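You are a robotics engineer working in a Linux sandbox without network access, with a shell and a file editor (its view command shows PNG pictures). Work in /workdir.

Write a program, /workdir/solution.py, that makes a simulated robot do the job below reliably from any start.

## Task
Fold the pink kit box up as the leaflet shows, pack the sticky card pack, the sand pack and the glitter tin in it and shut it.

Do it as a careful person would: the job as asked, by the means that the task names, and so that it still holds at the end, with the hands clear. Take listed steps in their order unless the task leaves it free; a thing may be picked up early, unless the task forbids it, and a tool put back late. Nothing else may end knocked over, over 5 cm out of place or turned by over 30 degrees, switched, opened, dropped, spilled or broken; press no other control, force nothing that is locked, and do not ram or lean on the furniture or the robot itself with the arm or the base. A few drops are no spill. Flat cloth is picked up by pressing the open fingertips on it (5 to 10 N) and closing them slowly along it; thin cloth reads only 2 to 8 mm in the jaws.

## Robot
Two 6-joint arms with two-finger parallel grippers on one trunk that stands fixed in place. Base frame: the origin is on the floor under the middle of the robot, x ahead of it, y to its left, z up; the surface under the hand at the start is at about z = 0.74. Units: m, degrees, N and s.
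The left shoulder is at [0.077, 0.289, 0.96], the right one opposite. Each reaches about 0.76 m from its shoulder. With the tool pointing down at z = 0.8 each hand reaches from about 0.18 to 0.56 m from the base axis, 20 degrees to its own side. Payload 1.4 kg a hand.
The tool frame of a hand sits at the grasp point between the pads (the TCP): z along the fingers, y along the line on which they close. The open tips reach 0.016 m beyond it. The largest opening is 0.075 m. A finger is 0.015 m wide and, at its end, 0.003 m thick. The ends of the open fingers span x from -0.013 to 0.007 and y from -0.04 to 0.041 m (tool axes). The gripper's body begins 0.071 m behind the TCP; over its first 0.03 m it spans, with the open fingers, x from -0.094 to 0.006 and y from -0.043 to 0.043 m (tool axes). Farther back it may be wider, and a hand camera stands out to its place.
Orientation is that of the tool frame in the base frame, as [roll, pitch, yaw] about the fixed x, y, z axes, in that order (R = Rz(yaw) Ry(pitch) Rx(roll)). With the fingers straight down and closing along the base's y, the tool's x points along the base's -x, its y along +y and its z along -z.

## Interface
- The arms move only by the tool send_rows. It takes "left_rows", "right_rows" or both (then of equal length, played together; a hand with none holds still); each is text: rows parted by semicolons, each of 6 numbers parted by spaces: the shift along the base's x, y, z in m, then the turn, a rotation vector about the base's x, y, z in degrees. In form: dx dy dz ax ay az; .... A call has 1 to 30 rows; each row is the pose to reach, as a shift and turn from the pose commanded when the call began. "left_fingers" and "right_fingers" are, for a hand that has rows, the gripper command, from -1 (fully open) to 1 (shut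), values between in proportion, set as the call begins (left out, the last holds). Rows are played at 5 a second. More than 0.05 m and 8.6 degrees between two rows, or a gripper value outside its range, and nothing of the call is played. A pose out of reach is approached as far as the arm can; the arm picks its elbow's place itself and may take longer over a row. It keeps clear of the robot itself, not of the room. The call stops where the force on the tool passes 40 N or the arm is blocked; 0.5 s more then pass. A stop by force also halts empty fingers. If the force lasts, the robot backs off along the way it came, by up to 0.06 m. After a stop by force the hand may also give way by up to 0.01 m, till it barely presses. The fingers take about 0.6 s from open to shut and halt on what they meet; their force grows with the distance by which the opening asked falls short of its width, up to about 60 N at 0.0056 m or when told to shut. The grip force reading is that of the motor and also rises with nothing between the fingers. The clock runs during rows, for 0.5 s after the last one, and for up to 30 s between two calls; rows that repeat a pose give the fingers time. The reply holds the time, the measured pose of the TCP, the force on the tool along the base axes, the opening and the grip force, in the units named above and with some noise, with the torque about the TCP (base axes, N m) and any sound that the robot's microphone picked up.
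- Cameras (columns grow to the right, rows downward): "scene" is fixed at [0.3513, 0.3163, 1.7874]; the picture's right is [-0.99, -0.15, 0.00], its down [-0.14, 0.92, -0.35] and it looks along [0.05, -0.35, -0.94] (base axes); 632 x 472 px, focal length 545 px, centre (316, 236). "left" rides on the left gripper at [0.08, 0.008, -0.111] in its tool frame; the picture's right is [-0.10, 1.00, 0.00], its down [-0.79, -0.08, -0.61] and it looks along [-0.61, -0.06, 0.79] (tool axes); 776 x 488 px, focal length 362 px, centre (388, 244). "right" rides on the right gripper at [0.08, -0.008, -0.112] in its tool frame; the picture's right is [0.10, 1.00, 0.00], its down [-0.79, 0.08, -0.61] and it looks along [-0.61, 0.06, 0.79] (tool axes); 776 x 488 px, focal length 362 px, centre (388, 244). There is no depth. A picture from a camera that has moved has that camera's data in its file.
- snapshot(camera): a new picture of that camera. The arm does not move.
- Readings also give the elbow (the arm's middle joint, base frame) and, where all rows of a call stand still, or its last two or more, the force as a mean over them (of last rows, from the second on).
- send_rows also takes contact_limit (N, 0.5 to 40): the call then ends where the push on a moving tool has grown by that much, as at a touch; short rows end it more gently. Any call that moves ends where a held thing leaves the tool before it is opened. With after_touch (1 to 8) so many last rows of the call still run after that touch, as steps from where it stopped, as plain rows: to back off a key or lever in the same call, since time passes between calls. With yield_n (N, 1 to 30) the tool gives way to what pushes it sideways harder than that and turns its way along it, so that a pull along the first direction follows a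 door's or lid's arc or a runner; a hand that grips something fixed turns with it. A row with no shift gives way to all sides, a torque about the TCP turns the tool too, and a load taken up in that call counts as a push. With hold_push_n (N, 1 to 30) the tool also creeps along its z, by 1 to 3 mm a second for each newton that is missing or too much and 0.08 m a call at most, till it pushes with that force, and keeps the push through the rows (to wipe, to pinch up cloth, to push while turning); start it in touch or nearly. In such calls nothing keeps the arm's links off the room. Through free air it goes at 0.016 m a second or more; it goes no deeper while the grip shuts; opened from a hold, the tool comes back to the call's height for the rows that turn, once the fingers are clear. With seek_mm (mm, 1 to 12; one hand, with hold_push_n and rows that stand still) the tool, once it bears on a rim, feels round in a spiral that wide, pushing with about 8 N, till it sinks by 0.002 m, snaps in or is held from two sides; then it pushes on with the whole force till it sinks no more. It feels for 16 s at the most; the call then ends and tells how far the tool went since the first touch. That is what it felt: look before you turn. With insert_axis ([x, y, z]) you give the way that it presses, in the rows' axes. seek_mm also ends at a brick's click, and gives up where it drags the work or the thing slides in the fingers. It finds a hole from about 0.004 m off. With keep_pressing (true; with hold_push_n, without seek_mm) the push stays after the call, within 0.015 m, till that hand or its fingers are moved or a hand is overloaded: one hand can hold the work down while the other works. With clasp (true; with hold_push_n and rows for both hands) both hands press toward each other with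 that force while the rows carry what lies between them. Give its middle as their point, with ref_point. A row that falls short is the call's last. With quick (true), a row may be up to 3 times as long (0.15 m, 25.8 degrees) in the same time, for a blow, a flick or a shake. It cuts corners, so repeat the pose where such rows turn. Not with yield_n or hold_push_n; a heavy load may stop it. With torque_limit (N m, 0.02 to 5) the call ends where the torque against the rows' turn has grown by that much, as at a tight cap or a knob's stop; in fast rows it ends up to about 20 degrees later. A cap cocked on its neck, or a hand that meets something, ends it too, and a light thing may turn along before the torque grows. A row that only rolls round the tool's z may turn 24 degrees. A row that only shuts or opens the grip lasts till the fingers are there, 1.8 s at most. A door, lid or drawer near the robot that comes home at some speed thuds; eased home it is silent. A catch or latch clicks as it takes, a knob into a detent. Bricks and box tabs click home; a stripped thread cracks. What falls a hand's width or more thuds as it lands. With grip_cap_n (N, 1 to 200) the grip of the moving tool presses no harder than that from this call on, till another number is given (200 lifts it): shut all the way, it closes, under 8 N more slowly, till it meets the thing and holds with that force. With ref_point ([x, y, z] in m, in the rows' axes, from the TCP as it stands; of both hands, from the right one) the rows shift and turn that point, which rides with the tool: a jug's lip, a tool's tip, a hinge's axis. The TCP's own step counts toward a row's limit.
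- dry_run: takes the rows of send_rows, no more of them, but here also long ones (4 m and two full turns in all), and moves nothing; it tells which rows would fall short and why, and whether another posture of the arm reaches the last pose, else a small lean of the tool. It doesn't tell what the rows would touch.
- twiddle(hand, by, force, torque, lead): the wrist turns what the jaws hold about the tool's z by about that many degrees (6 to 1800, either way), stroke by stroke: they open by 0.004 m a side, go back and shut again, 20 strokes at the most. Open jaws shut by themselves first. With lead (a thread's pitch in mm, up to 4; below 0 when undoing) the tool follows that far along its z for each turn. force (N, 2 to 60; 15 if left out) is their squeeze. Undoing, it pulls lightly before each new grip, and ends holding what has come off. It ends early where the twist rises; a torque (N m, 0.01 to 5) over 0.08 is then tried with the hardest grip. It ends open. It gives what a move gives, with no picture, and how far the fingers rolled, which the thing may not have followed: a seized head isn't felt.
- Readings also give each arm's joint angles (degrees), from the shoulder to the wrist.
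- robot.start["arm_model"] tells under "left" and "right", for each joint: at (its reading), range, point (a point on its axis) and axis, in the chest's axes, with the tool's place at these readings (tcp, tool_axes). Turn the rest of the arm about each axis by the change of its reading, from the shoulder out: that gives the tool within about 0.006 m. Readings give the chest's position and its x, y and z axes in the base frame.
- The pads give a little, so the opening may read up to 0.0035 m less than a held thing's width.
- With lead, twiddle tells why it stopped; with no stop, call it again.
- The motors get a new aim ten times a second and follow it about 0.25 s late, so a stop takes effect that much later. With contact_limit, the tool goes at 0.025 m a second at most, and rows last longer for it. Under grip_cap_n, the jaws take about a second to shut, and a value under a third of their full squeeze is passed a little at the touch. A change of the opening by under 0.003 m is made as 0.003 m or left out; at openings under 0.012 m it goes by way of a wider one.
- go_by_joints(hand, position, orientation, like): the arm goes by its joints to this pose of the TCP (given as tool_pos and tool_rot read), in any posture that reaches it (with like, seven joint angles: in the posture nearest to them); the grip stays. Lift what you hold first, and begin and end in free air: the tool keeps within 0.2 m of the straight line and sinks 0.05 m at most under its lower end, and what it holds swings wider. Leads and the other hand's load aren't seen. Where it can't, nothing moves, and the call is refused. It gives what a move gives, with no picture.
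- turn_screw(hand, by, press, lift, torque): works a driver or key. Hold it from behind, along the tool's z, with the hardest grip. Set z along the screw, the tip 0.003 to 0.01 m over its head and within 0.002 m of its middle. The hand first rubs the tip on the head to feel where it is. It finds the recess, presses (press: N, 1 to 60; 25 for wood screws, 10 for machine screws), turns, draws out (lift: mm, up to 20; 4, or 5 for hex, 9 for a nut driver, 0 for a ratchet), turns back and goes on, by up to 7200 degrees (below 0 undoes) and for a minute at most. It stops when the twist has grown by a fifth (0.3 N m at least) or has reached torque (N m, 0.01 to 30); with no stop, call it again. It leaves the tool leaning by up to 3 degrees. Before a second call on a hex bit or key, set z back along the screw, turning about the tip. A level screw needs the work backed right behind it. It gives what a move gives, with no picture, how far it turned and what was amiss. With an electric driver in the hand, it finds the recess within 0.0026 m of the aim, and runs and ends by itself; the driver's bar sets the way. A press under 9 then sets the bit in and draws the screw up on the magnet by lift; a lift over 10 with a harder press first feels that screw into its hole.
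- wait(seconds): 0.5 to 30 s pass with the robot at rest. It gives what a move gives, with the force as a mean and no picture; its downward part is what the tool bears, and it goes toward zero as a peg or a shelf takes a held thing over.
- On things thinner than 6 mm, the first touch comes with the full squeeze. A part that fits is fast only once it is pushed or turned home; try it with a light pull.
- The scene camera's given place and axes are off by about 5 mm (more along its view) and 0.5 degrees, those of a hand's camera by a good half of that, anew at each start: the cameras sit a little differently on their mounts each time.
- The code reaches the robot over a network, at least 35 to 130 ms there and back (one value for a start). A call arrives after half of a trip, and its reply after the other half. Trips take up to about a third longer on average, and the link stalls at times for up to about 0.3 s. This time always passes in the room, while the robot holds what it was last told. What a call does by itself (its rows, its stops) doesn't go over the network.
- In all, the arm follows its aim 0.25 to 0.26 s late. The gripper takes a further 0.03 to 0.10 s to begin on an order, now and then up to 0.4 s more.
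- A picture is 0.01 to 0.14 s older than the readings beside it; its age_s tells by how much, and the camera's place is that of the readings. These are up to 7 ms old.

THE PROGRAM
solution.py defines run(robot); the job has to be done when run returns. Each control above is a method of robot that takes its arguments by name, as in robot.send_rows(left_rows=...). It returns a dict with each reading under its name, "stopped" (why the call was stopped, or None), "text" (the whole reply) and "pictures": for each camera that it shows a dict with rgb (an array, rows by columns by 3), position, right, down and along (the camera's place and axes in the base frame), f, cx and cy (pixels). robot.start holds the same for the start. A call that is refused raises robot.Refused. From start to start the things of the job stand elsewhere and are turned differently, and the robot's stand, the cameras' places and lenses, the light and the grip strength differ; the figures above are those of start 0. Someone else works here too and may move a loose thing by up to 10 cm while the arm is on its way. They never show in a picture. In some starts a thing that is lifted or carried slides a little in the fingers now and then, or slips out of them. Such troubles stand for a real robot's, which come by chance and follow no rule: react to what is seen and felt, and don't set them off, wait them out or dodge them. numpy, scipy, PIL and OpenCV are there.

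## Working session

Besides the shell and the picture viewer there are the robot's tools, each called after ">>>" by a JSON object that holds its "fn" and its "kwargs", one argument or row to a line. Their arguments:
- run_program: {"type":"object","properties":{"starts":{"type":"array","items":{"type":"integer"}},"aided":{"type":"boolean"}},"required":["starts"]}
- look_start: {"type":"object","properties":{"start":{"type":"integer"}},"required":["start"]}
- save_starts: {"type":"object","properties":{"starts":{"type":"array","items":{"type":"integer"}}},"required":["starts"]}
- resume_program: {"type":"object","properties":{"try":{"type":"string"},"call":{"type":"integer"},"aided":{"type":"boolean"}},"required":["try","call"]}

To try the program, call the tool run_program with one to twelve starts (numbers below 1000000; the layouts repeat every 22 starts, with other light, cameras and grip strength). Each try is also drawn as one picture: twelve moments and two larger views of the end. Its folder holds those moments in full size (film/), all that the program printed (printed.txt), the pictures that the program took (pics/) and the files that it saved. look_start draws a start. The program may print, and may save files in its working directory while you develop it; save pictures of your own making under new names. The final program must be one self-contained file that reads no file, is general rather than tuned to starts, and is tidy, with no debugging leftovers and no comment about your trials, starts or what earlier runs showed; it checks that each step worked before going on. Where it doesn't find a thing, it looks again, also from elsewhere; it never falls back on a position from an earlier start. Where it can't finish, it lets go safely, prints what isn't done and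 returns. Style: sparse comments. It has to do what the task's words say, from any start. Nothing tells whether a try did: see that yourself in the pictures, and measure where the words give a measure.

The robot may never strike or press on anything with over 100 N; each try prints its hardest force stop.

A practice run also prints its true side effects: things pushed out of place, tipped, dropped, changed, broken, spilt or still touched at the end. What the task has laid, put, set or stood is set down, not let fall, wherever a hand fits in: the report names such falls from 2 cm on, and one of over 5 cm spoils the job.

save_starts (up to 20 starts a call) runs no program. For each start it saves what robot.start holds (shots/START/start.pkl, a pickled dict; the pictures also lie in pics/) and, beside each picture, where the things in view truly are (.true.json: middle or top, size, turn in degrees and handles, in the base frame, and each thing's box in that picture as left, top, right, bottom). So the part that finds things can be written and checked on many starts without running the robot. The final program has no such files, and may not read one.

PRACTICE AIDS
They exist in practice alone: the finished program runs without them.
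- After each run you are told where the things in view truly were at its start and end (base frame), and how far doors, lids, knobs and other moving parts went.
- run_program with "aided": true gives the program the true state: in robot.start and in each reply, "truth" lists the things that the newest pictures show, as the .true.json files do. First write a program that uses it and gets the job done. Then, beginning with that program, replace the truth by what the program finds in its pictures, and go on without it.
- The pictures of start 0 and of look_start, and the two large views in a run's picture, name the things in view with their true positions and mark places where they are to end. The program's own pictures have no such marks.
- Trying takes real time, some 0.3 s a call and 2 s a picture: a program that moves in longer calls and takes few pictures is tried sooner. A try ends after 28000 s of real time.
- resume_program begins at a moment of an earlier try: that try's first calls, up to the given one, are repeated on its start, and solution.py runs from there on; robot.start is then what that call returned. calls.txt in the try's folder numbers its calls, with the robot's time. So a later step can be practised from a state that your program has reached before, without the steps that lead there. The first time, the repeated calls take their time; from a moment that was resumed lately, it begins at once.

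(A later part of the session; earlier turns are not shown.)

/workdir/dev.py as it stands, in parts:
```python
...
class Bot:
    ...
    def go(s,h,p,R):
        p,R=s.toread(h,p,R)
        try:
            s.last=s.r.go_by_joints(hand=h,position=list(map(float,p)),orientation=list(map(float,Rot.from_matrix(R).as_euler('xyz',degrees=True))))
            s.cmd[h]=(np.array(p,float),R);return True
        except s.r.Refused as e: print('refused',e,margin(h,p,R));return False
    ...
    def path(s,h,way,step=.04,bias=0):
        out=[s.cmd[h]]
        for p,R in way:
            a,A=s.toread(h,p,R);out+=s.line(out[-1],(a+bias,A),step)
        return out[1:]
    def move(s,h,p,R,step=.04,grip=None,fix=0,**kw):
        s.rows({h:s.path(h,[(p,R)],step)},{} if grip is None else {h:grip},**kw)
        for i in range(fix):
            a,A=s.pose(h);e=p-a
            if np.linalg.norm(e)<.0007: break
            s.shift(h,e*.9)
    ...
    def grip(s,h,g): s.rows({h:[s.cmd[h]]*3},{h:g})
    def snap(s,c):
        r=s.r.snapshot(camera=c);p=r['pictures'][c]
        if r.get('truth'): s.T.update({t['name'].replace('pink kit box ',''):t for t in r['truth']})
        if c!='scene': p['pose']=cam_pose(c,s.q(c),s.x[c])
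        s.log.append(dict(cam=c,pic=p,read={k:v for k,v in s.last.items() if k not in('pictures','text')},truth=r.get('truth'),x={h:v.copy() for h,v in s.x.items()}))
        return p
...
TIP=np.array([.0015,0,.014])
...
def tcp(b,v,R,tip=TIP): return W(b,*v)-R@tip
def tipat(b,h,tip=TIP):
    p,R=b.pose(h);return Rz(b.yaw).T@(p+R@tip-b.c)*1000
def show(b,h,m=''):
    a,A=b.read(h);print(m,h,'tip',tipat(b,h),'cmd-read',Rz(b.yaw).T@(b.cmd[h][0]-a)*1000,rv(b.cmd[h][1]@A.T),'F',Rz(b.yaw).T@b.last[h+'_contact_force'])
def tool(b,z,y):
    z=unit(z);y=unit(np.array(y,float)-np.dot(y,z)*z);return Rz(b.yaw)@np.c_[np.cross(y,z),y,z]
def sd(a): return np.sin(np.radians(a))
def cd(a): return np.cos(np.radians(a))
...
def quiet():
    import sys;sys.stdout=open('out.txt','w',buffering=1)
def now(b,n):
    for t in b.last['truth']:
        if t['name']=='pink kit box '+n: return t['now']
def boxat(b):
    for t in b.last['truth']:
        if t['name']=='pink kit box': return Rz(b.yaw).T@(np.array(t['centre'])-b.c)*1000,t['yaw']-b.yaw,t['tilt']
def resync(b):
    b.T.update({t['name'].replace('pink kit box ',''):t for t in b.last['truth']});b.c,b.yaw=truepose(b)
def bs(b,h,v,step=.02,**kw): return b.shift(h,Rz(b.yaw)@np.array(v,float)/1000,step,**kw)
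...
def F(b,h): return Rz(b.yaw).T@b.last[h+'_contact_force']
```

```bash
cd /workdir; ls; cat dev.py; cat solution.py
```

```text
__pycache__
blank.py
dev.py
kin.py
o.sh
pics
runs
shots
solution.py
start0
tmp
tools_m.py
import numpy as np, pickle, cv2
from kin import *
import blank
from blank import cam,proj
np.set_printoptions(precision=1,suppress=True,linewidth=200)
Z0=.74
def rv(R): return np.degrees(Rot.from_matrix(R).as_rotvec())
def eul(e): return Rot.from_euler('xyz',e,degrees=True).as_matrix()
def rvm(v): return Rot.from_rotvec(np.radians(v)).as_matrix()
def unit(v): v=np.asarray(v,float);return v/np.linalg.norm(v)
def chain(h,q,link=(0,0,0)):
    s=SIDE[h];b=np.array([.06,.3*s,.96]);P=[b];A=[np.array([0,0,-s*1.])]
    R=Rz(-s*q[0]);sh=b+R@[.02,0,0];P.append(sh);A.append(R[:,1])
    R=R@Ry(q[1]);el=sh+R@[0,0,.264+link[0]];P.append(el);A.append(R[:,1])
    R=R@Ry(q[2]-90);w1=el+R@[.245+link[1],0,.06+link[1]*.24];P.append(w1);A.append(R[:,1])
    R=R@Ry(q[3]);w=w1+R@[.074+link[2],0,0];P.append(w);A.append(s*R[:,2]);m5=w1+R@[.05,0,.03]
    R=R@Rz(s*(q[4]-90));P.append(w);A.append(-s*R[:,0]);R=R@Rx(-s*q[5])
    return np.array(P),np.array(A),w+R@[.1663,0,-.044],R@T0,m5
def grav(h,q):
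    P,A,p,R,m5=chain(h,q)
    M=[(1,1.47,(P[1]+P[2])/2),(2,.98,P[2]*.5+P[3]*.5),(3,.47,m5),(4,.4,P[4]+R[:,2]*.01),(5,.7,p-R@[.035,0,.09])]
    t=np.zeros(6)
    for j,m,c in M:
        d=c-P[:j+1];t[:j+1]+=-9.81*m*(A[:j+1,0]*d[:,1]-A[:j+1,1]*d[:,0])
    return t/[1,10,5,1,1,1]
def mount(h):
    s=SIDE[h];C=Rot.from_matrix(np.array([[-.0974*s,.9952,0],[-.7873,-.0771*s,-.6118],[-.6088,-.0596*s,.791]]).T).as_matrix()
    return np.array([.0803,.0078*s,-.1119]),C
# q6 bt3 br2 link3 grav6 mt3 mr3
MEAN=np.r_[0,.65,-.1,0,0,0, 0,0,-3.3, 0,-1, -1.7,-1.4,-.5, 0,.28,.05,.44,.43,0, 0,0,0, 0,0,0]
SD=np.r_[1,.5,.5,2,2,2.5, 10,6,3, .15,.2, .8,.8,.6, .01,.1,.1,.15,.15,.05, 2.7,2.7,2.7, .25,.25,.25]
def true_pose(h,q,x):
    _,_,p,R,_=chain(h,q+x[:6]+x[14:20]*grav(h,q),x[11:14]/1000);b=np.array([.06,.3*SIDE[h],.96]);B=rvm([x[9],x[10],0])
    return b+B@(p-b)+x[6:9]/1000,B@R
def cam_pose(h,q,x):
    p,R=true_pose(h,q,x);m,C=mount(h);return p+R@(m+x[20:23]/1000),R@rvm(x[23:26])@C
class Bot:
    def __init__(s,robot,state=None):
        s.r=robot;s.last=robot.start;s.cmd={};s.log=[]
        if 'left_tool_pos' not in s.last: s.last=robot.wait(seconds=.5)
        s.x={h:MEAN.copy() for h in SIDE};s.P={h:np.diag(SD**2) for h in SIDE};s.T={}
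        for h in SIDE: s.cmd[h]=s.read(h)
        if state: s.__dict__.update(pickle.load(open(state,'rb')))
    def save(s,name): pickle.dump({k:v for k,v in s.__dict__.items() if k not in('r','last','log')},open(name,'wb'));print('saved',name,'t',s.last['time'])
    def read(s,h): return np.array(s.last[h+'_tool_pos']),eul(s.last[h+'_tool_rot'])
    def q(s,h):
        q=ik(h,*s.read(h));q1=np.delete(s.last[h+'_joint angles'],2)
        return q if q is not None and abs(q-q1).max()<1 else q1
    def pose(s,h): return true_pose(h,s.q(h),s.x[h])
    def toread(s,h,p,R):
        a,A=np.array(p,float),R
        for i in range(3):
            q=ik(h,a,A)
            if q is None: print('unreachable',h,p);break
            b,B=true_pose(h,q,s.x[h]);a=a+p-b;A=R@B.T@A
        return a,A
    def go(s,h,p,R):
        p,R=s.toread(h,p,R)
        try:
            s.last=s.r.go_by_joints(hand=h,position=list(map(float,p)),orientation=list(map(float,Rot.from_matrix(R).as_euler('xyz',degrees=True))))
            s.cmd[h]=(np.array(p,float),R);return True
        except s.r.Refused as e: print('refused',e,margin(h,p,R));return False
    def rows(s,paths,grip={},**kw):
        n=max(map(len,paths.values()))
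        for k in range(0,n,30):
            a=dict(kw)
            for h,path in paths.items():
                path=(list(path)+[path[-1]]*(n-len(path)))[k:k+30];p0,R0=s.cmd[h]
                a[h+'_rows']='; '.join('%.5f %.5f %.5f %.3f %.3f %.3f'%(*(p-p0),*rv(R@R0.T)) for p,R in path);s.cmd[h]=path[-1]
                if h in grip: a[h+'_fingers']=float(grip[h])
            s.last=s.r.send_rows(**a)
            if s.last['stopped']:
                print('STOP',s.last['stopped'])
                for h in paths: s.cmd[h]=s.read(h)
                return False
            t=[l for l in s.last['text'].split('\n') if 'sound' in l or 'heard' in l or 'short' in l]
            if t: print(t)
        return True
    def line(s,a,b,step=.04,turn=8):
        (p0,R0),(p1,R1)=a,b;v=rv(R1@R0.T);n=max(1,int(np.ceil(max(np.linalg.norm(p1-p0)/step,np.linalg.norm(v)/turn)-1e-6)))
        return [(p0+(p1-p0)*k/n,rvm(v*k/n)@R0) for k in range(1,n+1)]
    def path(s,h,way,step=.04,bias=0):
        out=[s.cmd[h]]
        for p,R in way:
            a,A=s.toread(h,p,R);out+=s.line(out[-1],(a+bias,A),step)
        return out[1:]
    def move(s,h,p,R,step=.04,grip=None,fix=0,**kw):
        s.rows({h:s.path(h,[(p,R)],step)},{} if grip is None else {h:grip},**kw)
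        for i in range(fix):
            a,A=s.pose(h);e=p-a
            if np.linalg.norm(e)<.0007: break
            s.shift(h,e*.9)
    def shift(s,h,d,step=.02,**kw):
        p,R=s.cmd[h];return s.rows({h:s.line((p,R),(p+d,R),step)},**kw)
    def grip(s,h,g): s.rows({h:[s.cmd[h]]*3},{h:g})
    def snap(s,c):
        r=s.r.snapshot(camera=c);p=r['pictures'][c]
        if r.get('truth'): s.T.update({t['name'].replace('pink kit box ',''):t for t in r['truth']})
        if c!='scene': p['pose']=cam_pose(c,s.q(c),s.x[c])
        s.log.append(dict(cam=c,pic=p,read={k:v for k,v in s.last.items() if k not in('pictures','text')},truth=r.get('truth'),x={h:v.copy() for h,v in s.x.items()}))
        return p
    def calib(s,h,bc,byaw):
        s.last=s.r.wait(seconds=.5);p=s.snap(h);q=s.q(h);c,C=p['pose']
        f=blank.fit_cam(dict(p,position=c,right=C[:,0],down=C[:,1],along=C[:,2]),bc,byaw);ok=abs(f['e'])<1.2
        if ok.sum()<30: print('calib failed');return
        r=lambda x:((proj(p,*cam_pose(h,q,x),f['P'][ok])[0]-f['E'][ok])*f['nn'][ok]).sum(1)
        x0=s.x[h];x=x0.copy();Pi=np.linalg.inv(s.P[h]);old=s.pose(h)[0]
        for it in range(3):
            e=r(x);J=np.array([(r(x+v*1e-2)-e)*100 for v in np.eye(len(x))]).T
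            H=Pi+J.T@J/1.5**2;x=x-np.linalg.solve(H,Pi@(x-x0)+J.T@e/1.5**2)
        s.x[h]=x;s.P[h]=np.linalg.inv(H);print('calib',h,ok.sum(),'%.2f'%np.std(r(x)),(s.pose(h)[0]-old)*1000)
    def dump(s): pickle.dump(s.log,open('log.pkl','wb'))
def home(h): return np.array([0.25,0.5*SIDE[h],0.98]),DOWN
def views(h,c,B,rng,n):
    out=[]
    while len(out)<n:
        tgt=c+B@[rng.uniform(-.06,.06),rng.uniform(-.05,.15),0]
        R=Rz(rng.uniform(-110,110))@Ry(rng.uniform(-30,15))@Rx(rng.uniform(-20,20))@DOWN
        p=tgt-R@np.array([-.28,0,.96])*rng.uniform(.25,.38)-R@[.08,0,-.111]
        if margin(h,p,R)<10 or p[2]<.8 or p[0]<.28 or p[1]*SIDE[h]<-.1: continue
        out.append((p,R))
    return sorted(out,key=lambda v:ik(h,*v)[5])
def setup(b,n=4):
    for h in SIDE: b.go(h,*home(h))
    b.snap('scene');c,yaw=truepose(b)
    b.c,b.yaw=c,yaw
    for h in SIDE:
        for v in views(h,c,Rz(yaw),np.random.default_rng(1),n):
            if b.go(h,*v): b.calib(h,c,yaw)
        b.go(h,*home(h))

PIV={'back wall':(0,69),'front wall':(0,-69),'left side':(-76.5,0),'right side':(76.5,0)}
def truepose(b):
    T=b.T['pink kit box'];c=np.array(T['centre']);c[2]=Z0;yaw=T['yaw']
    A=[(0,0)];W=[c[:2]]
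    for n,v in PIV.items():
        if n in b.T: A.append(v);W.append(b.T[n]['pivot'][:2])
    A=np.array(A)/1000;W=np.array(W);c[:2]=(W-A@Rz(yaw)[:2,:2].T).mean(0)
    return c,yaw
def angles(b,snap=True):
    if snap: b.T={};b.snap('scene')
    else: b.T.update({t['name'].replace('pink kit box ',''):t for t in b.last['truth']})
    T=b.T.get('pink kit box',{})
    print('  box',T.get('centre'),T.get('yaw'),T.get('tilt'),{''.join(w[0] for w in n.split()):t['now'] for n,t in sorted(b.T.items()) if abs(t.get('now',0))>.5})
TIP=np.array([.0015,0,.014])
def W(b,x,y,z): return b.c+Rz(b.yaw)@np.array([x,y,z])/1000
def tcp(b,v,R,tip=TIP): return W(b,*v)-R@tip
def tipat(b,h,tip=TIP):
    p,R=b.pose(h);return Rz(b.yaw).T@(p+R@tip-b.c)*1000
def show(b,h,m=''):
    a,A=b.read(h);print(m,h,'tip',tipat(b,h),'cmd-read',Rz(b.yaw).T@(b.cmd[h][0]-a)*1000,rv(b.cmd[h][1]@A.T),'F',Rz(b.yaw).T@b.last[h+'_contact_force'])
def tool(b,z,y):
    z=unit(z);y=unit(np.array(y,float)-np.dot(y,z)*z);return Rz(b.yaw)@np.c_[np.cross(y,z),y,z]
def sd(a): return np.sin(np.radians(a))
def cd(a): return np.cos(np.radians(a))
import builtins
def quiet():
    import sys;sys.stdout=open('out.txt','w',buffering=1)
def now(b,n):
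    for t in b.last['truth']:
        if t['name']=='pink kit box '+n: return t['now']
def boxat(b):
    for t in b.last['truth']:
        if t['name']=='pink kit box': return Rz(b.yaw).T@(np.array(t['centre'])-b.c)*1000,t['yaw']-b.yaw,t['tilt']
def resync(b):
    b.T.update({t['name'].replace('pink kit box ',''):t for t in b.last['truth']});b.c,b.yaw=truepose(b)
def bs(b,h,v,step=.02,**kw): return b.shift(h,Rz(b.yaw)@np.array(v,float)/1000,step,**kw)
def rel(b,h,pts,grip=None,**kw):
    p,R=b.cmd[h];return b.rows({h:[(p+Rz(b.yaw)@np.array(v,float)/1000,R) for v in pts]},{} if grip is None else {h:grip},**kw)
def F(b,h): return Rz(b.yaw).T@b.last[h+'_contact_force']
import sys
sys.path.insert(0,'/workdir')
from dev import *
def run(robot):
    quiet();b=Bot(robot,'/workdir/tmp/s0.pkl');b.snap('scene')
    Rr=tool(b,[-sd(15),0.15,-cd(15)],[-1,0,0])
    b.go('right',tcp(b,(50,0,60),Rr),Rr);b.grip('right',1)
    b.move('right',tcp(b,(50,0,10),Rr),Rr,fix=2);bs(b,'right',[0,0,-18],.004);show(b,'right')
    first=True
    for tilt,g,push,n in [(8,1,6,3),(8,1,10,3),(18,1,8,3),(18,-1,8,3),(30,-1,8,3),(45,-1,8,3),(30,-1,13,3),(30,-1,8,8)]:
        Rl=tool(b,[sd(tilt),0.05,-cd(tilt)],[-1,0,0])
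        tip=TIP+[0,.0375*(g<0),0]
        if first: b.go('left',tcp(b,(-135,0,60),Rl,tip),Rl);first=False
        b.move('left',tcp(b,(-135,0,60),Rl,tip),Rl,grip=g)
        b.move('left',tcp(b,(-127,0,8),Rl,tip),Rl,fix=2);bs(b,'left',[0,0,-11],.003);bs(b,'left',[0,0,2])
        print('==',tilt,g,push,tipat(b,'left',tip),F(b,'left'))
        bs(b,'left',[7+push,0,0],.003);print(tipat(b,'left',tip),F(b,'left'),now(b,'left side'),boxat(b))
        arc=lambda a:np.array([45-45*cd(a),0,45*sd(a)+3])
        rel(b,'left',[arc(a) for a in np.linspace(0,20,n+1)[1:]]);print('  ',tipat(b,'left',tip),F(b,'left'),now(b,'left side'))
        rel(b,'left',[arc(a)-arc(20) for a in np.linspace(20,40,n+1)[1:]]);print('  ',tipat(b,'left',tip),F(b,'left'),now(b,'left side'))
        bs(b,'left',[-30,0,0]);print(now(b,'left side'),boxat(b));resync(b)
        if now(b,'left side')>2:
            b.last=robot.wait(seconds=5);print(now(b,'left side'))
            b.move('left',tcp(b,(-135,0,70),Rl,tip),Rl);b.move('left',tcp(b,(-100,0,60),Rl,tip),Rl);b.move('left',tcp(b,(-110,0,0),Rl,tip),Rl,step=.01);print(now(b,'left side'));bs(b,'left',[0,0,50]);print(now(b,'left side'));resync(b)
```

```bash
cd /workdir; cat kin.py; cat blank.py; cat o.sh; cat tools_m.py
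```

```text
import numpy as np
from scipy.spatial.transform import Rotation as Rot
SIDE={'left':1,'right':-1}
LIM=np.array([[-148,173],[-88,118],[2,175],[-88,88],[2,178],[-118,118.]])
def Rz(a):
    a=np.radians(a);c,s=np.cos(a),np.sin(a);return np.array([[c,-s,0],[s,c,0],[0,0,1.]])
def Ry(a):
    a=np.radians(a);c,s=np.cos(a),np.sin(a);return np.array([[c,0,s],[0,1.,0],[-s,0,c]])
def Rx(a):
    a=np.radians(a);c,s=np.cos(a),np.sin(a);return np.array([[1.,0,0],[0,c,-s],[0,s,c]])
T0=np.array([[0,0,1.],[0,1,0],[-1,0,0]])
def fk(h,q,full=False):
    s=SIDE[h];b=np.array([.06,.3*s,.96])
    R=Rz(-s*q[0]);sh=b+R@[.02,0,0]
    R=R@Ry(q[1]);el=sh+R@[0,0,.264]
    R=R@Ry(q[2]-90);w1=el+R@[.245,0,.06]
    R=R@Ry(q[3]);w=w1+R@[.074,0,0];R5=R
    R=R@Rz(s*(q[4]-90))@Rx(-s*q[5])
    p=w+R@[.1663,0,-.044]
    if full: return p,R@T0,[sh,el,w1,w],R5
    return p,R@T0
def ik(h,p,R):
    s=SIDE[h];w=p-.1663*R[:,2]-.044*R[:,0]-[.06,.3*s,.96]
    yaw=np.degrees(np.arctan2(w[1],w[0]));B=Rz(yaw)
    z=B.T@R[:,2]
    th=np.degrees(np.arctan2(-z[2],z[0]));a=np.degrees(np.arcsin(np.clip(z[1],-1,1)))
    M=(B@Ry(th)@Rz(a)).T@R@T0.T
    roll=np.degrees(np.arctan2(M[2,1],M[1,1]))
    r=np.hypot(w[0],w[1])-.02-.074*np.cos(np.radians(th));u=w[2]+.074*np.sin(np.radians(th))
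    L1,L2=.264,np.hypot(.245,.06);d=np.hypot(r,u)
    c=(d*d-L1*L1-L2*L2)/(2*L1*L2)
    if abs(c)>1: return None
    e=np.arccos(c)
    q2=np.degrees(np.arctan2(r,u)-np.arctan2(L2*np.sin(e),L1+L2*np.cos(e)))
    q4=np.degrees(e+np.arctan2(.06,.245))
    return np.array([-s*yaw,q2,q4,th-q2-q4+90,90+s*a,-s*roll])
def margin(h,p,R):
    q=ik(h,np.asarray(p,float),R)
    if q is None: return -99
    return min(np.min(q-LIM[:,0]),np.min(LIM[:,1]-q),q[2]-20)
DOWN=np.diag([-1.,1,-1])
if __name__=='__main__':
    import pickle
    np.set_printoptions(precision=4,suppress=True,linewidth=200)
    for s in [0,4]:
        d=pickle.load(open(f'shots/{s}/start.pkl','rb'))
        for h in SIDE:
            q=np.delete(d[h+'_joint angles'],2);p,R=fk(h,q)
            Rr=Rot.from_euler('xyz',d[h+'_tool_rot'],degrees=True).as_matrix()
            print(p-d[h+'_tool_pos'],np.degrees(Rot.from_matrix(R@Rr.T).as_rotvec()),ik(h,p,R)-q)
    q=np.array([20,30,70,20,50,40.]);print(ik('left',*fk('left',q)),ik('right',*fk('right',q)))
    for p,a in [([0.45,0.0,1.0],0),([0.45,0.0,.9],15),([0.62,0.05,1.05],35),([0.62,0.05,1.05],60),([0.70,0.05,0.95],55),([0.70,-0.05,0.95],55),([0.70,0.05,0.87],45)]:
        for yaw in [0,-25]: print(p,a,yaw,ik('left',np.array(p),Rz(yaw)@Ry(-a)@DOWN))
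import numpy as np,cv2
from kin import *
from scipy.ndimage import map_coordinates
from scipy.optimize import least_squares
HALF=[(0,-163.4),(22,-163.4),(25,-166.4),(57,-166.4),(60,-163.4),(70.6,-163.4),(73.5,-121),(73.5,-114),(77.5,-114),(77.5,-66),(79.5,-66),(79.5,-124.1),(109.2,-124.1),(119.3,-103.8),(119.3,-66),(121.1,-66),(121.1,66),(119.3,66),(119.3,97.8),(109.2,117.6),(79.5,117.6),(79.5,66),(76.5,66),(76.5,114),(72.2,114),(72.2,119),(78,120.6),(85.8,125.3),(93.8,134.1),(101.7,146.2),(108.7,160.3),(108.7,220.3),(72.2,234.5),(72.2,242),(66.8,242),(55.4,277.8),(0,277.8)]
SLOT=[(23.8,-64.7),(23.8,-60.1),(59.9,-60.1),(59.9,-64.7)]
TOP=.0026
def outline(half=HALF):
    h=np.array(half,float);return np.vstack([h,(h*[-1,1])[::-1][1:-1]])
def samples(step=4):
    P=[];N=[];I=[];segs=list(zip(HALF[:-1],HALF[1:]))+list(zip(SLOT,SLOT[1:]+SLOT[:1]))
    for i,(a,b) in enumerate(segs):
        a=np.array(a,float);b=np.array(b,float)
        L=np.linalg.norm(b-a)
        if L<5.9 or (abs(a[0]-b[0])<.1 and 76<abs(a[0])<80): continue
        n=max(1,int((L-4)/step));t=(b-a)/L
        for k in range(n):
            for s in (1,-1): P.append((a+t*(2+(L-4)*(k+.5)/n))*[s,1]);N.append([s*t[1],-t[0]]);I.append(i)
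    P=np.array(P);N=np.array(N)
    return np.c_[P/1000,np.full(len(P),TOP)],np.c_[N,np.zeros(len(P))],np.array(I),segs
def pinkness(rgb):
    f=cv2.GaussianBlur(rgb.astype('f4'),(0,0),.8)+12
    return (f[...,0]+.6*f[...,2]-1.6*f[...,1])/f.sum(-1)
def cam(p): return np.array(p['position'],float),Rot.from_matrix(np.c_[p['right'],p['down'],p['along']]).as_matrix()
def proj(p,c,C,P):
    q=(P-c)@C;return np.c_[q[:,0]/q[:,2]*p['f']+p['cx']-.5,q[:,1]/q[:,2]*p['f']+p['cy']-.5],q[:,2]
def fit_cam(p,bc,byaw,dbg=False):
    P,N,I,_=samples();B=Rz(byaw);P=P@B.T+[bc[0],bc[1],.74];N=N@B.T
    c0,C0=cam(p);pk=pinkness(p['rgb']);g=p['rgb'].astype('f4').mean(-1)
    dark=cv2.dilate(cv2.morphologyEx((cv2.blur(g,(3,3))<85).astype('u1'),cv2.MORPH_OPEN,np.ones((7,7))),np.ones((9,9)))
    hi=np.percentile(pk[:200],90);lo=np.median(pk[(pk<hi-.05)&(g>100)])
    gb=cv2.GaussianBlur(g,(0,0),.8)+12
    m=(pk-lo)/(hi-lo)*gb/np.median(gb[pk>(hi+lo)/2])
    x=np.zeros(6)
    def pose(x): return c0+x[:3]/1000,Rot.from_rotvec(np.radians(x[3:])).as_matrix()@C0
    for rng in [40,30,20,12,8,5,4,3]:
        c,C=pose(x);u,z=proj(p,c,C,P);T=np.cross(N,[0,0,1]);t=proj(p,c,C,P+T*.001)[0]-u;t/=np.linalg.norm(t,axis=1)[:,None]
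        n=np.c_[t[:,1],-t[:,0]];n*=np.sign(((proj(p,c,C,P+N*.001)[0]-u)*n).sum(1))[:,None]
        s=np.arange(-rng-3,rng+3.1,.5);U=u[:,None]+s[None,:,None]*n[:,None]
        v=map_coordinates(m,[U[...,1],U[...,0]],order=1,cval=np.nan);d=map_coordinates(dark,[U[...,1],U[...,0]],order=0)
        gr=np.nan_to_num(v[:,4:-8]-v[:,8:-4],nan=0)*(d[:,12:]==0)*(d[:,:-12]==0)*np.isfinite(v[:,12:]+v[:,:-12]);k=np.argmax(gr-1e-3*abs(s[6:-6]),1);i=np.arange(len(k))
        ok=(gr[i,k]>.25)&(z>.03)&(k>1)&(k<gr.shape[1]-2)
        w=np.clip(gr-.6*gr[i,k][:,None],0,None)*(abs(np.arange(gr.shape[1])[None]-k[:,None])<6);off=(w*s[6:-6]).sum(1)/(w.sum(1)+1e-9)
        E=(u+off[:,None]*n)[ok];nn=n[ok];PP=P[ok]
        def res(x): return np.r_[((proj(p,*pose(x),PP)[0]-E)*nn).sum(1),x[:3]/30,x[3:]/10]
        r=least_squares(res,x,loss='cauchy',f_scale=max(.7,rng/6));x=r.x
    e=r.fun[:-6];cov=np.linalg.inv(r.jac.T@r.jac)
    return dict(x=x,pose=pose(x),n=int((abs(e)<1.5).sum()),tot=len(e),rms=np.median(abs(e)),sd=np.sqrt(np.diag(cov)),E=E,nn=nn,P=PP,e=e,I=I[ok],N=N[ok],ok=ok)
#!/bin/bash
R=$(ls -d /workdir/runs/* | tail -1); echo $R; cat $R/out.txt | cut -c1-${1:-250}
import sys
from PIL import Image, ImageDraw
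def montage(paths,out,cols,scale=1.0,labels=None):
    ims=[Image.open(p).convert('RGB') if isinstance(p,str) else Image.fromarray(p) for p in paths]
    w=int(max(i.width for i in ims)*scale);h=int(max(i.height for i in ims)*scale)
    rows=(len(ims)+cols-1)//cols
    M=Image.new('RGB',(cols*w,rows*h))
    for k,i in enumerate(ims):
        i=i.resize((int(i.width*scale),int(i.height*scale)),Image.LANCZOS)
        d=ImageDraw.Draw(i);d.rectangle([0,0,150,12],fill=(0,0,0));d.text((2,0),str(labels[k]) if labels else (paths[k][-28:] if isinstance(paths[k],str) else str(k)),fill=(255,255,0))
        M.paste(i,((k%cols)*w,(k//cols)*h))
    M.save(out)
if __name__=='__main__':
    montage(sys.argv[4:],sys.argv[1],int(sys.argv[2]),float(sys.argv[3]))
```

View /workdir/start0/pics/000_scene.png

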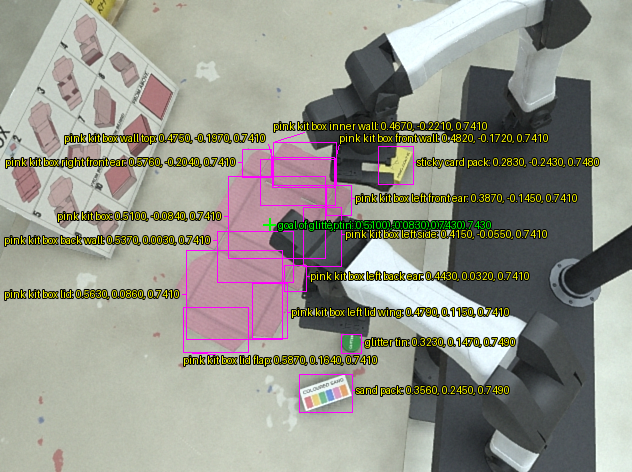

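```bash
cd /workdir; ls runs; for r in 009 010 011; do echo == $r; cut -c1-150 runs/${r}_start1/out.txt | head -48; done
```

```text
003_start0
004_start0
005_start0
005_start16
005_start9
006_start16
007_start1
008_start1
009_start1
010_start1
011_start1
012_start1
== 009
== 010
== 011
 right tip [47.2 -1.4 -0.8] cmd-read [ 1.3  2.1 -7.5] [-1.1 -0.7 -0.1] F [ 8.2 -3.6 20.4]
== 30 1 14 y [-130.2    0.3   -1.3]
[-124.7   -0.9   -1.6] [-16.4   0.5  19. ] 0.0 (array([-5. ,  0.8,  1. ]), 0.0, 0)
   [-123.6   -0.3   -1. ] [-14.4   0.4  13.1] -0.0
   [-124.     0.    -0.2] [-10.8   5.4   6.6] -0.0
   [-124.2    0.4    0.1] [-7.7  6.7  1.5] -0.0
   [-124.     0.2    0.9] [-6.2  7.5 -1.7] -0.0
   [-111.9   -1.2    8.4] [-0.1  0.4 -3. ] -0.0
   [-109.5    1.9   14.7] [ 1.3  3.3 -2.8] -0.0
-0.0 (array([-5. ,  0.8,  1. ]), 1.0, 0)
== 5 1 14 y [-130.7    0.1   -1.3]
[-127.2   -1.3   -1.8] [-9.1 -5.1 10.5] -0.0 (array([0.2, 0. , 1. ]), 0.0, 0)
   [-127.4   -0.9   -0.8] [-3.3  8.   7.5] -0.0
   [-120.4    0.1    0.1] [-2.3  2.  -0.4] -0.0
   [-120.5   -0.     2.1] [-1.   8.4 -3.7] 2.0
   [-120.4    0.2    4.5] [-2.   1.8 -6. ] 4.8
   [-112.6    0.3   11. ] [ 0.6  0.9 -3.1] 0.7
   [-111.     1.6   14.3] [-0.1  0.5 -4. ] 0.7
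0.7 (array([-0.8, -0. ,  1. ]), 0.0, 0)
== 55 1 14 y [-130.8   -0.5   -0.9]
[-116.8   -1.5   -0.8] [-19.5   3.6   7.4] -0.0 (array([1.6, 0. , 1. ]), 0.0, 0)
   [-116.6   -1.    -0.3] [-17.4   3.8   4.6] -0.0
   [-117.2   -0.6    0.1] [-13.5   3.4  -0.6] -0.0
   [-117.6   -0.1    0.7] [-10.3   5.3  -2.8] -0.0
   [-117.7    0.2    2.7] [-7.9  4.9 -5.1] 1.2
   [-117.5    0.2    5.9] [-8.4  5.5 -5.7] 5.6
   [-112.    -0.8   15.8] [-1.2  3.  -4. ] -0.0
-0.0 (array([1.6, 0. , 1. ]), 0.0, 0)
== 5 -1 12 y [-131.5    0.2   -1. ]
[-128.3   -0.8   -1.2] [-8.3 -5.7 11.2] -0.0 (array([-0.6, -0. ,  1. ]), 0.0, 0)
   [-127.3   -0.7   -0.5] [-6.1 -2.6  4.8] -0.0
   [-119.1   -1.1    0.5] [-2.7 -1.5 -0.7] 0.0
   [-119.2   -0.6    1.2] [-1.4  1.6 -4.5] 0.2
   [-115.3   -1.     6.1] [ 0.9  0.6 -3.3] 1.2
   [-112.9    1.3   11.4] [ 2.8  7.2 -2.3] 1.2
   [-112.8    1.1   15.4] [ 3.4  6.3 -3.6] 1.2
1.2 (array([-0.6, -0. ,  1. ]), 0.0, 0)
== 30 -1 12 y [-130.6   -1.    -0.9]
[-127.9   -2.2   -1.3] [-13.5  -2.2  18.4] 1.2 (array([0.4, 0. , 1. ]), 0.0, 0)
   [-127.8   -1.9   -0.7] [-11.6   0.9  15.8] 1.2
   [-119.3   -1.     0.3] [-3.2 -2.5  2.6] 0.8
   [-119.2   -0.8    1. ] [-2.1  2.3 -2.6] 0.7
   [-118.8   -1.     4.5] [-0.8  4.3 -3.4] 1.2
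   [-112.5   -0.5    9.7] [-0.3  1.3 -4.3] 1.1
   [-112.9    0.4   14.1] [-0.2 -0.3 -3.1] 1.1
1.1 (array([-0.6, -0. ,  1. ]), 0.0, 0)
== 60 -1 12 y [-129.8   -0.4   -0.4]
[-116.7    0.3   -0.2] [-15.4  -0.1   9.3] 0.8 (array([ 1.6, -0.2,  1. ]), 0.0, 0)cut: runs/009_start1/out.txt: No such file or directory
cut: runs/010_start1/out.txt: No such file or directory
```

```bash
cd /workdir; cat > solution.py <<'E'
import sys
sys.path.insert(0,'/workdir')
from dev import *
def allang(b): return {''.join(w[0] for w in t['name'].split()[3:]):t['now'] for t in b.last['truth'] if abs(t.get('now',0))>.15}
def run(robot):
    quiet();b=Bot(robot,'/workdir/tmp/s0.pkl');b.snap('scene')
    Rr=tool(b,[-sd(15),0.15,-cd(15)],[-1,0,0])
    b.go('right',tcp(b,(50,0,60),Rr),Rr);b.grip('right',1)
    b.move('right',tcp(b,(50,0,10),Rr),Rr,fix=2);bs(b,'right',[0,0,-18],.004);show(b,'right')
    first=True
    for tilt,g,push,y in [(3,1,8,0),(3,1,14,0),(20,1,12,0),(3,1,10,-95)]:
        Rl=tool(b,[sd(tilt),0.0,-cd(tilt)],[-1,0,0])
        tip=TIP+[0,.0375*(g<0),0]
        if first: b.go('left',tcp(b,(-135,y,60),Rl,tip),Rl);first=False
        b.move('left',tcp(b,(-135,y,40),Rl,tip),Rl,grip=g)
        b.move('left',tcp(b,(-127,y,8),Rl,tip),Rl,fix=2);bs(b,'left',[0,0,-11],.003);bs(b,'left',[0,0,3])
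        print('==',tilt,g,push,tipat(b,'left',tip),F(b,'left'))
        bs(b,'left',[4+push,0,0],.003);print(tipat(b,'left',tip),F(b,'left'),allang(b),boxat(b)[0])
        w=False
        for i in range(24):
            bs(b,'left',[0,0,1]);t=tipat(b,'left',tip);a=now(b,'left side')
            if t[2]>.3: print('  ',i,t[[0,2]],F(b,'left')[[0,2]],allang(b),'%.1f'%(t[2]-45*sd(a)))
            if a>2.5 and not w: w=True;b.last=robot.wait(seconds=3);print('   wait',tipat(b,'left',tip),allang(b))
            if t[2]-45*sd(a)>4.5: break
        bs(b,'left',[-20,0,20]);resync(b)
E
```

```text
(no output)
```

>>> {"fn": "resume_program", "kwargs": {
  "try": "007_start1",
  "call": 35,
  "aided": true
}}

```text
start 1: the program ran to its end; ended at 128 s after 94 calls; force stops 0; side effects: kit box is still touched; picture: runs/013_start1/film.png
truly, at the start (base frame, m): pink kit box middle [0.416, -0.038, 0.741], turned -92.0 degrees; sticky card pack middle [0.37, -0.352, 0.748], turned 7.0 degrees; pink kit box inside top [0.417, -0.038, 0.743], turned -92.0 degrees; sand pack middle [0.609, 0.262, 0.749], turned 132.0 degrees; glitter tin middle [0.383, 0.231, 0.749], turned -76.0 degrees; pink kit box right front ear middle [0.319, -0.134, 0.741], turned to -0.0 degrees (shut 90.0, open 0.0); pink kit box right side middle [0.413, -0.137, 0.741], turned to -0.0 degrees (shut 90.0, open 0.0); pink kit box front wall middle [0.324, -0.035, 0.741], turned to -0.0 degrees (shut 90.0, open 0.0); pink kit box right back ear middle [0.504, -0.139, 0.741], turned to 0.0 degrees (shut 90.0, open 0.0); pink kit box wall top middle [0.298, -0.035, 0.741], turned to -0.0 degrees (shut 90.0, open 0.0); pink kit box left front ear middle [0.324, 0.064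, 0.741], turned to -0.0 degrees (shut 90.0, open 0.0); pink kit box inner wall middle [0.273, -0.034, 0.741], turned to 0.0 degrees (shut 90.0, open 0.0); pink kit box left side middle [0.419, 0.061, 0.741], turned to -0.0 degrees (shut 90.0, open 0.0); pink kit box back wall middle [0.507, -0.04, 0.741], turned to -0.0 degrees (shut 90.0, open 0.0); pink kit box right lid wing middle [0.594, -0.132, 0.741], turned to 0.0 degrees (shut 90.0, open 0.0); pink kit box left back ear middle [0.51, 0.058, 0.741], turned to 0.0 degrees (shut 90.0, open 0.0)
truly, at the end (base frame, m): pink kit box middle [0.415, -0.036, 0.741], turned -91.0 degrees; sticky card pack middle [0.37, -0.352, 0.748], turned 7.0 degrees; pink kit box inside top [0.417, -0.036, 0.743], turned -91.0 degrees; sand pack middle [0.609, 0.262, 0.749], turned 132.0 degrees; glitter tin middle [0.383, 0.231, 0.749], turned -76.0 degrees; pink kit box right side middle [0.414, -0.135, 0.742], turned to 0.0 degrees (shut 90.0, open 0.0); pink kit box left front ear middle [0.322, 0.064, 0.742], turned to 0.4 degrees (shut 90.0, open 0.0); pink kit box right back ear middle [0.505, -0.136, 0.742], turned to 0.0 degrees (shut 90.0, open 0.0); pink kit box right front ear middle [0.32, -0.134, 0.742], turned to -0.0 degrees (shut 90.0, open 0.0); pink kit box left side middle [0.417, 0.063, 0.742], turned to 1.2 degrees (shut 90.0, open 0.0); pink kit box front wall middle [0.323, -0.035, 0.742], turned to 0.0 degrees (shut 90.0, open 0.0); pink kit box back wall middle [0.507, -0.037, 0.741], turned to 0.0 degrees (shut 90.0, open 0.0); pink kit box wall top middle [0.298, -0.034, 0.742], turned to -0.0 degrees (shut 90.0, open 0.0); pink kit box inner wall middle [0.272, -0.034, 0.742], turned to -0.0 degrees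 (shut 90.0, open 0.0); pink kit box left back ear middle [0.508, 0.062, 0.742], turned to 0.0 degrees (shut 90.0, open 0.0); pink kit box right lid wing middle [0.595, -0.127, 0.742], turned to 0.0 degrees (shut 90.0, open 0.0)
truly, parts that move: pink kit box right front ear turns from 90 (shut) to 0 (open) degrees: -0 at the start, -0 to -0 on the way, -0 at the end; pink kit box right side turns from 90 (shut) to 0 (open) degrees: -0 at the start, -0 to -0 on the way, 0 at the end; pink kit box front wall turns from 90 (shut) to 0 (open) degrees: -0 at the start, -0 to -0 on the way, 0 at the end; pink kit box right back ear turns from 90 (shut) to 0 (open) degrees: 0 at the start, 0 to 0 on the way, 0 at the end; pink kit box wall top turns from 90 (shut) to 0 (open) degrees: -0 at the start, -0 to -0 on the way, -0 at the end; pink kit box left front ear turns from 90 (shut) to 0 (open) degrees: -0 at the start, -0 to 7.4 on the way, 0.4 at the end; pink kit box inner wall turns from 90 (shut) to 0 (open) degrees: 0 at the start, 0 to 0 on the way, -0 at the end; pink kit box left side turns from 90 (shut) to 0 (open) degrees: -0 at the start, -0 to 7.4 on the way, 1.2 at the end
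```

```bash
cd /workdir; ./o.sh
```

```text
/workdir/runs/013_start1
 right tip [49.5 -1.5 -0.8] cmd-read [-0.5  2.7 -7.1] [-0.1 -0.8 -0.5] F [ 3.9 -1.4 18. ]
== 3 1 8 [-126.7    0.7   -1.2] [-2.7 -7.2  3.5]
[-120.8    0.4   -0.9] [-7.1 -7.8  3.6] {} [0. 0. 1.]
   4 [-121.     0.6] [-5.1 -1.4] {'ls': 1.0} -0.2
   5 [-121.     0.9] [-4.8 -1.7] {'ls': 1.2} -0.0
   6 [-120.7    1.2] [-4.  -2.5] {'ls': 1.6} -0.0
   7 [-120.7    1.5] [-3.5 -1.6] {'ls': 1.8} 0.1
   8 [-120.7    2.1] [-4.  -2.9] {'ls': 2.2} 0.4
   9 [-120.9    3.3] [ 1.5 -4.4] {'ls': 3.5} 0.6
   wait [-121.     0.8    3.5] {'ls': 3.8}
   10 [-121.     3.6] [ 1.5 -3.8] {'ls': 3.9} 0.6
   11 [-118.7    5.4] [ 2.2 -2.9] {'ls': 1.1} 4.5
== 3 1 14 [-126.1    1.2   -0.8] [-1.  -1.6  2.4]
[-120.2    0.9   -1. ] [-8.2 -6.7  2.1] {'ls': 0.2} [-0.4 -0.   1. ]
   6 [-120.1    0.9] [-5.9 -3. ] {'ls': 1.0} 0.1
   7 [-119.9    1.3] [-4.8 -3.4] {'ls': 1.5} 0.1
   8 [-120.     2.6] [-4.6 -3.4] {'ls': 2.5} 0.6
   9 [-119.8    3.2] [-3.6 -4.5] {'ls': 3.5} 0.4
   wait [-120.     0.8    3.6] {'ls': 4.3}
   10 [-120.     3.8] [-3.1 -3.6] {'ls': 4.5} 0.3
   11 [-120.     4.8] [-2.8 -4.5] {'ls': 5.5} 0.5
   12 [-119.7    6. ] [-3.2 -5.2] {'ls': 7.2} 0.4
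   13 [-119.7    6.2] [-4.7 -5.2] {'ls': 7.4} 0.4
   14 [-110.1    9.7] [ 1.4 -3.3] {'ls': 0.4} 9.4
== 20 1 12 [-126.     1.6   -0.8] [-2.1 -2.6  3. ]
[-119.7   -0.2   -0.8] [-9.3 -6.6  5.7] {} [0.4 0.4 1. ]
   7 [-119.6    0.7] [-4.  -3.7] {'ls': 0.3} 0.4
   8 [-119.9    1.2] [-2.7 -4.5] {'ls': 0.5} 0.8
   9 [-119.6    2.6] [-2.5 -3.4] {'ls': 1.0} 1.8
   10 [-119.5    2.7] [-4.6 -3.2] {'ls': 1.0} 1.9
   11 [-110.4    7.2] [ 0.4 -2.7] {'ls': 0.5} 6.8
== 3 1 10 [-126.4  -94.2   -1.1] [ 0.  -1.5  1.9]
[-119.2  -94.3   -1. ] [-6.1 -3.8  3.2] {} [-0.6  0.4  1. ]
   4 [-119.2    0.5] [-3.  -3.6] {'lfe': 1.0, 'ls': 0.3} 0.3
   5 [-119.2    1.5] [-1.6 -3.9] {'lfe': 1.9, 'ls': 0.6} 1.0
   6 [-119.2    1.6] [-1.5 -3.5] {'lfe': 2.1, 'ls': 0.6} 1.1
   7 [-119.2    2.5] [-1.7 -4.4] {'lfe': 3.1, 'ls': 1.0} 1.7
   8 [-119.3    3.4] [-0.9 -5.3] {'lfe': 4.1, 'ls': 1.2} 2.5
   9 [-119.1    4.3] [-1.6 -4.1] {'lfe': 5.1, 'ls': 1.5} 3.1
   10 [-118.9    5.8] [-0.9 -3.5] {'lfe': 6.3, 'ls': 2.2} 4.1
   11 [-119.     6.9] [-1.1 -4.4] {'lfe': 7.4, 'ls': 2.7} 4.8
   wait [-114.8  -95.4    8.3] {'lfe': 0.4, 'ls': 1.2}
```

```bash
cd /workdir; cat >> dev.py <<'E'
def allang(b): return {''.join(w[0] for w in t['name'].split()[3:]):t['now'] for t in b.last['truth'] if abs(t.get('now',0))>.15}
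E
cat > solution.py <<'E'
import sys
sys.path.insert(0,'/workdir')
from dev import *
def run(robot):
    quiet();b=Bot(robot,'/workdir/tmp/s0.pkl');b.snap('scene')
    Rr=tool(b,[-sd(15),0.15,-cd(15)],[-1,0,0])
    b.go('right',tcp(b,(50,0,60),Rr),Rr);b.grip('right',1)
    b.move('right',tcp(b,(50,0,10),Rr),Rr,fix=2);bs(b,'right',[0,0,-22],.004);show(b,'right')
    first=True
    for tilt,g,push,y in [(3,1,22,0),(3,1,32,0),(-6,1,22,0)]:
        Rl=tool(b,[sd(tilt),0.0,-cd(tilt)],[-1,0,0])
        tip=TIP+[0,.0375*(g<0),0]
        if first: b.go('left',tcp(b,(-135,y,60),Rl,tip),Rl);first=False
        b.move('left',tcp(b,(-135,y,40),Rl,tip),Rl,grip=g)
        b.move('left',tcp(b,(-127,y,8),Rl,tip),Rl,fix=2);bs(b,'left',[0,0,-11],.003);bs(b,'left',[0,0,3])
        print('==',tilt,g,push,tipat(b,'left',tip),F(b,'left'))
        bs(b,'left',[4+push,0,0],.003);print(tipat(b,'left',tip),F(b,'left'),allang(b),boxat(b)[0])
        for i in range(24):
            a=now(b,'left side')
            bs(b,'left',[2*sd(a),0,2*cd(a)]);t=tipat(b,'left',tip);a=now(b,'left side')
            if t[2]>.3: print('  ',i,t[[0,2]],F(b,'left')[[0,2]],allang(b),'%.1f'%(t[2]-45*sd(a)),boxat(b)[0])
            if t[2]-45*sd(a)>4.5: break
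        bs(b,'left',[-40,0,20]);resync(b)
E
```

```text
(no output)
```

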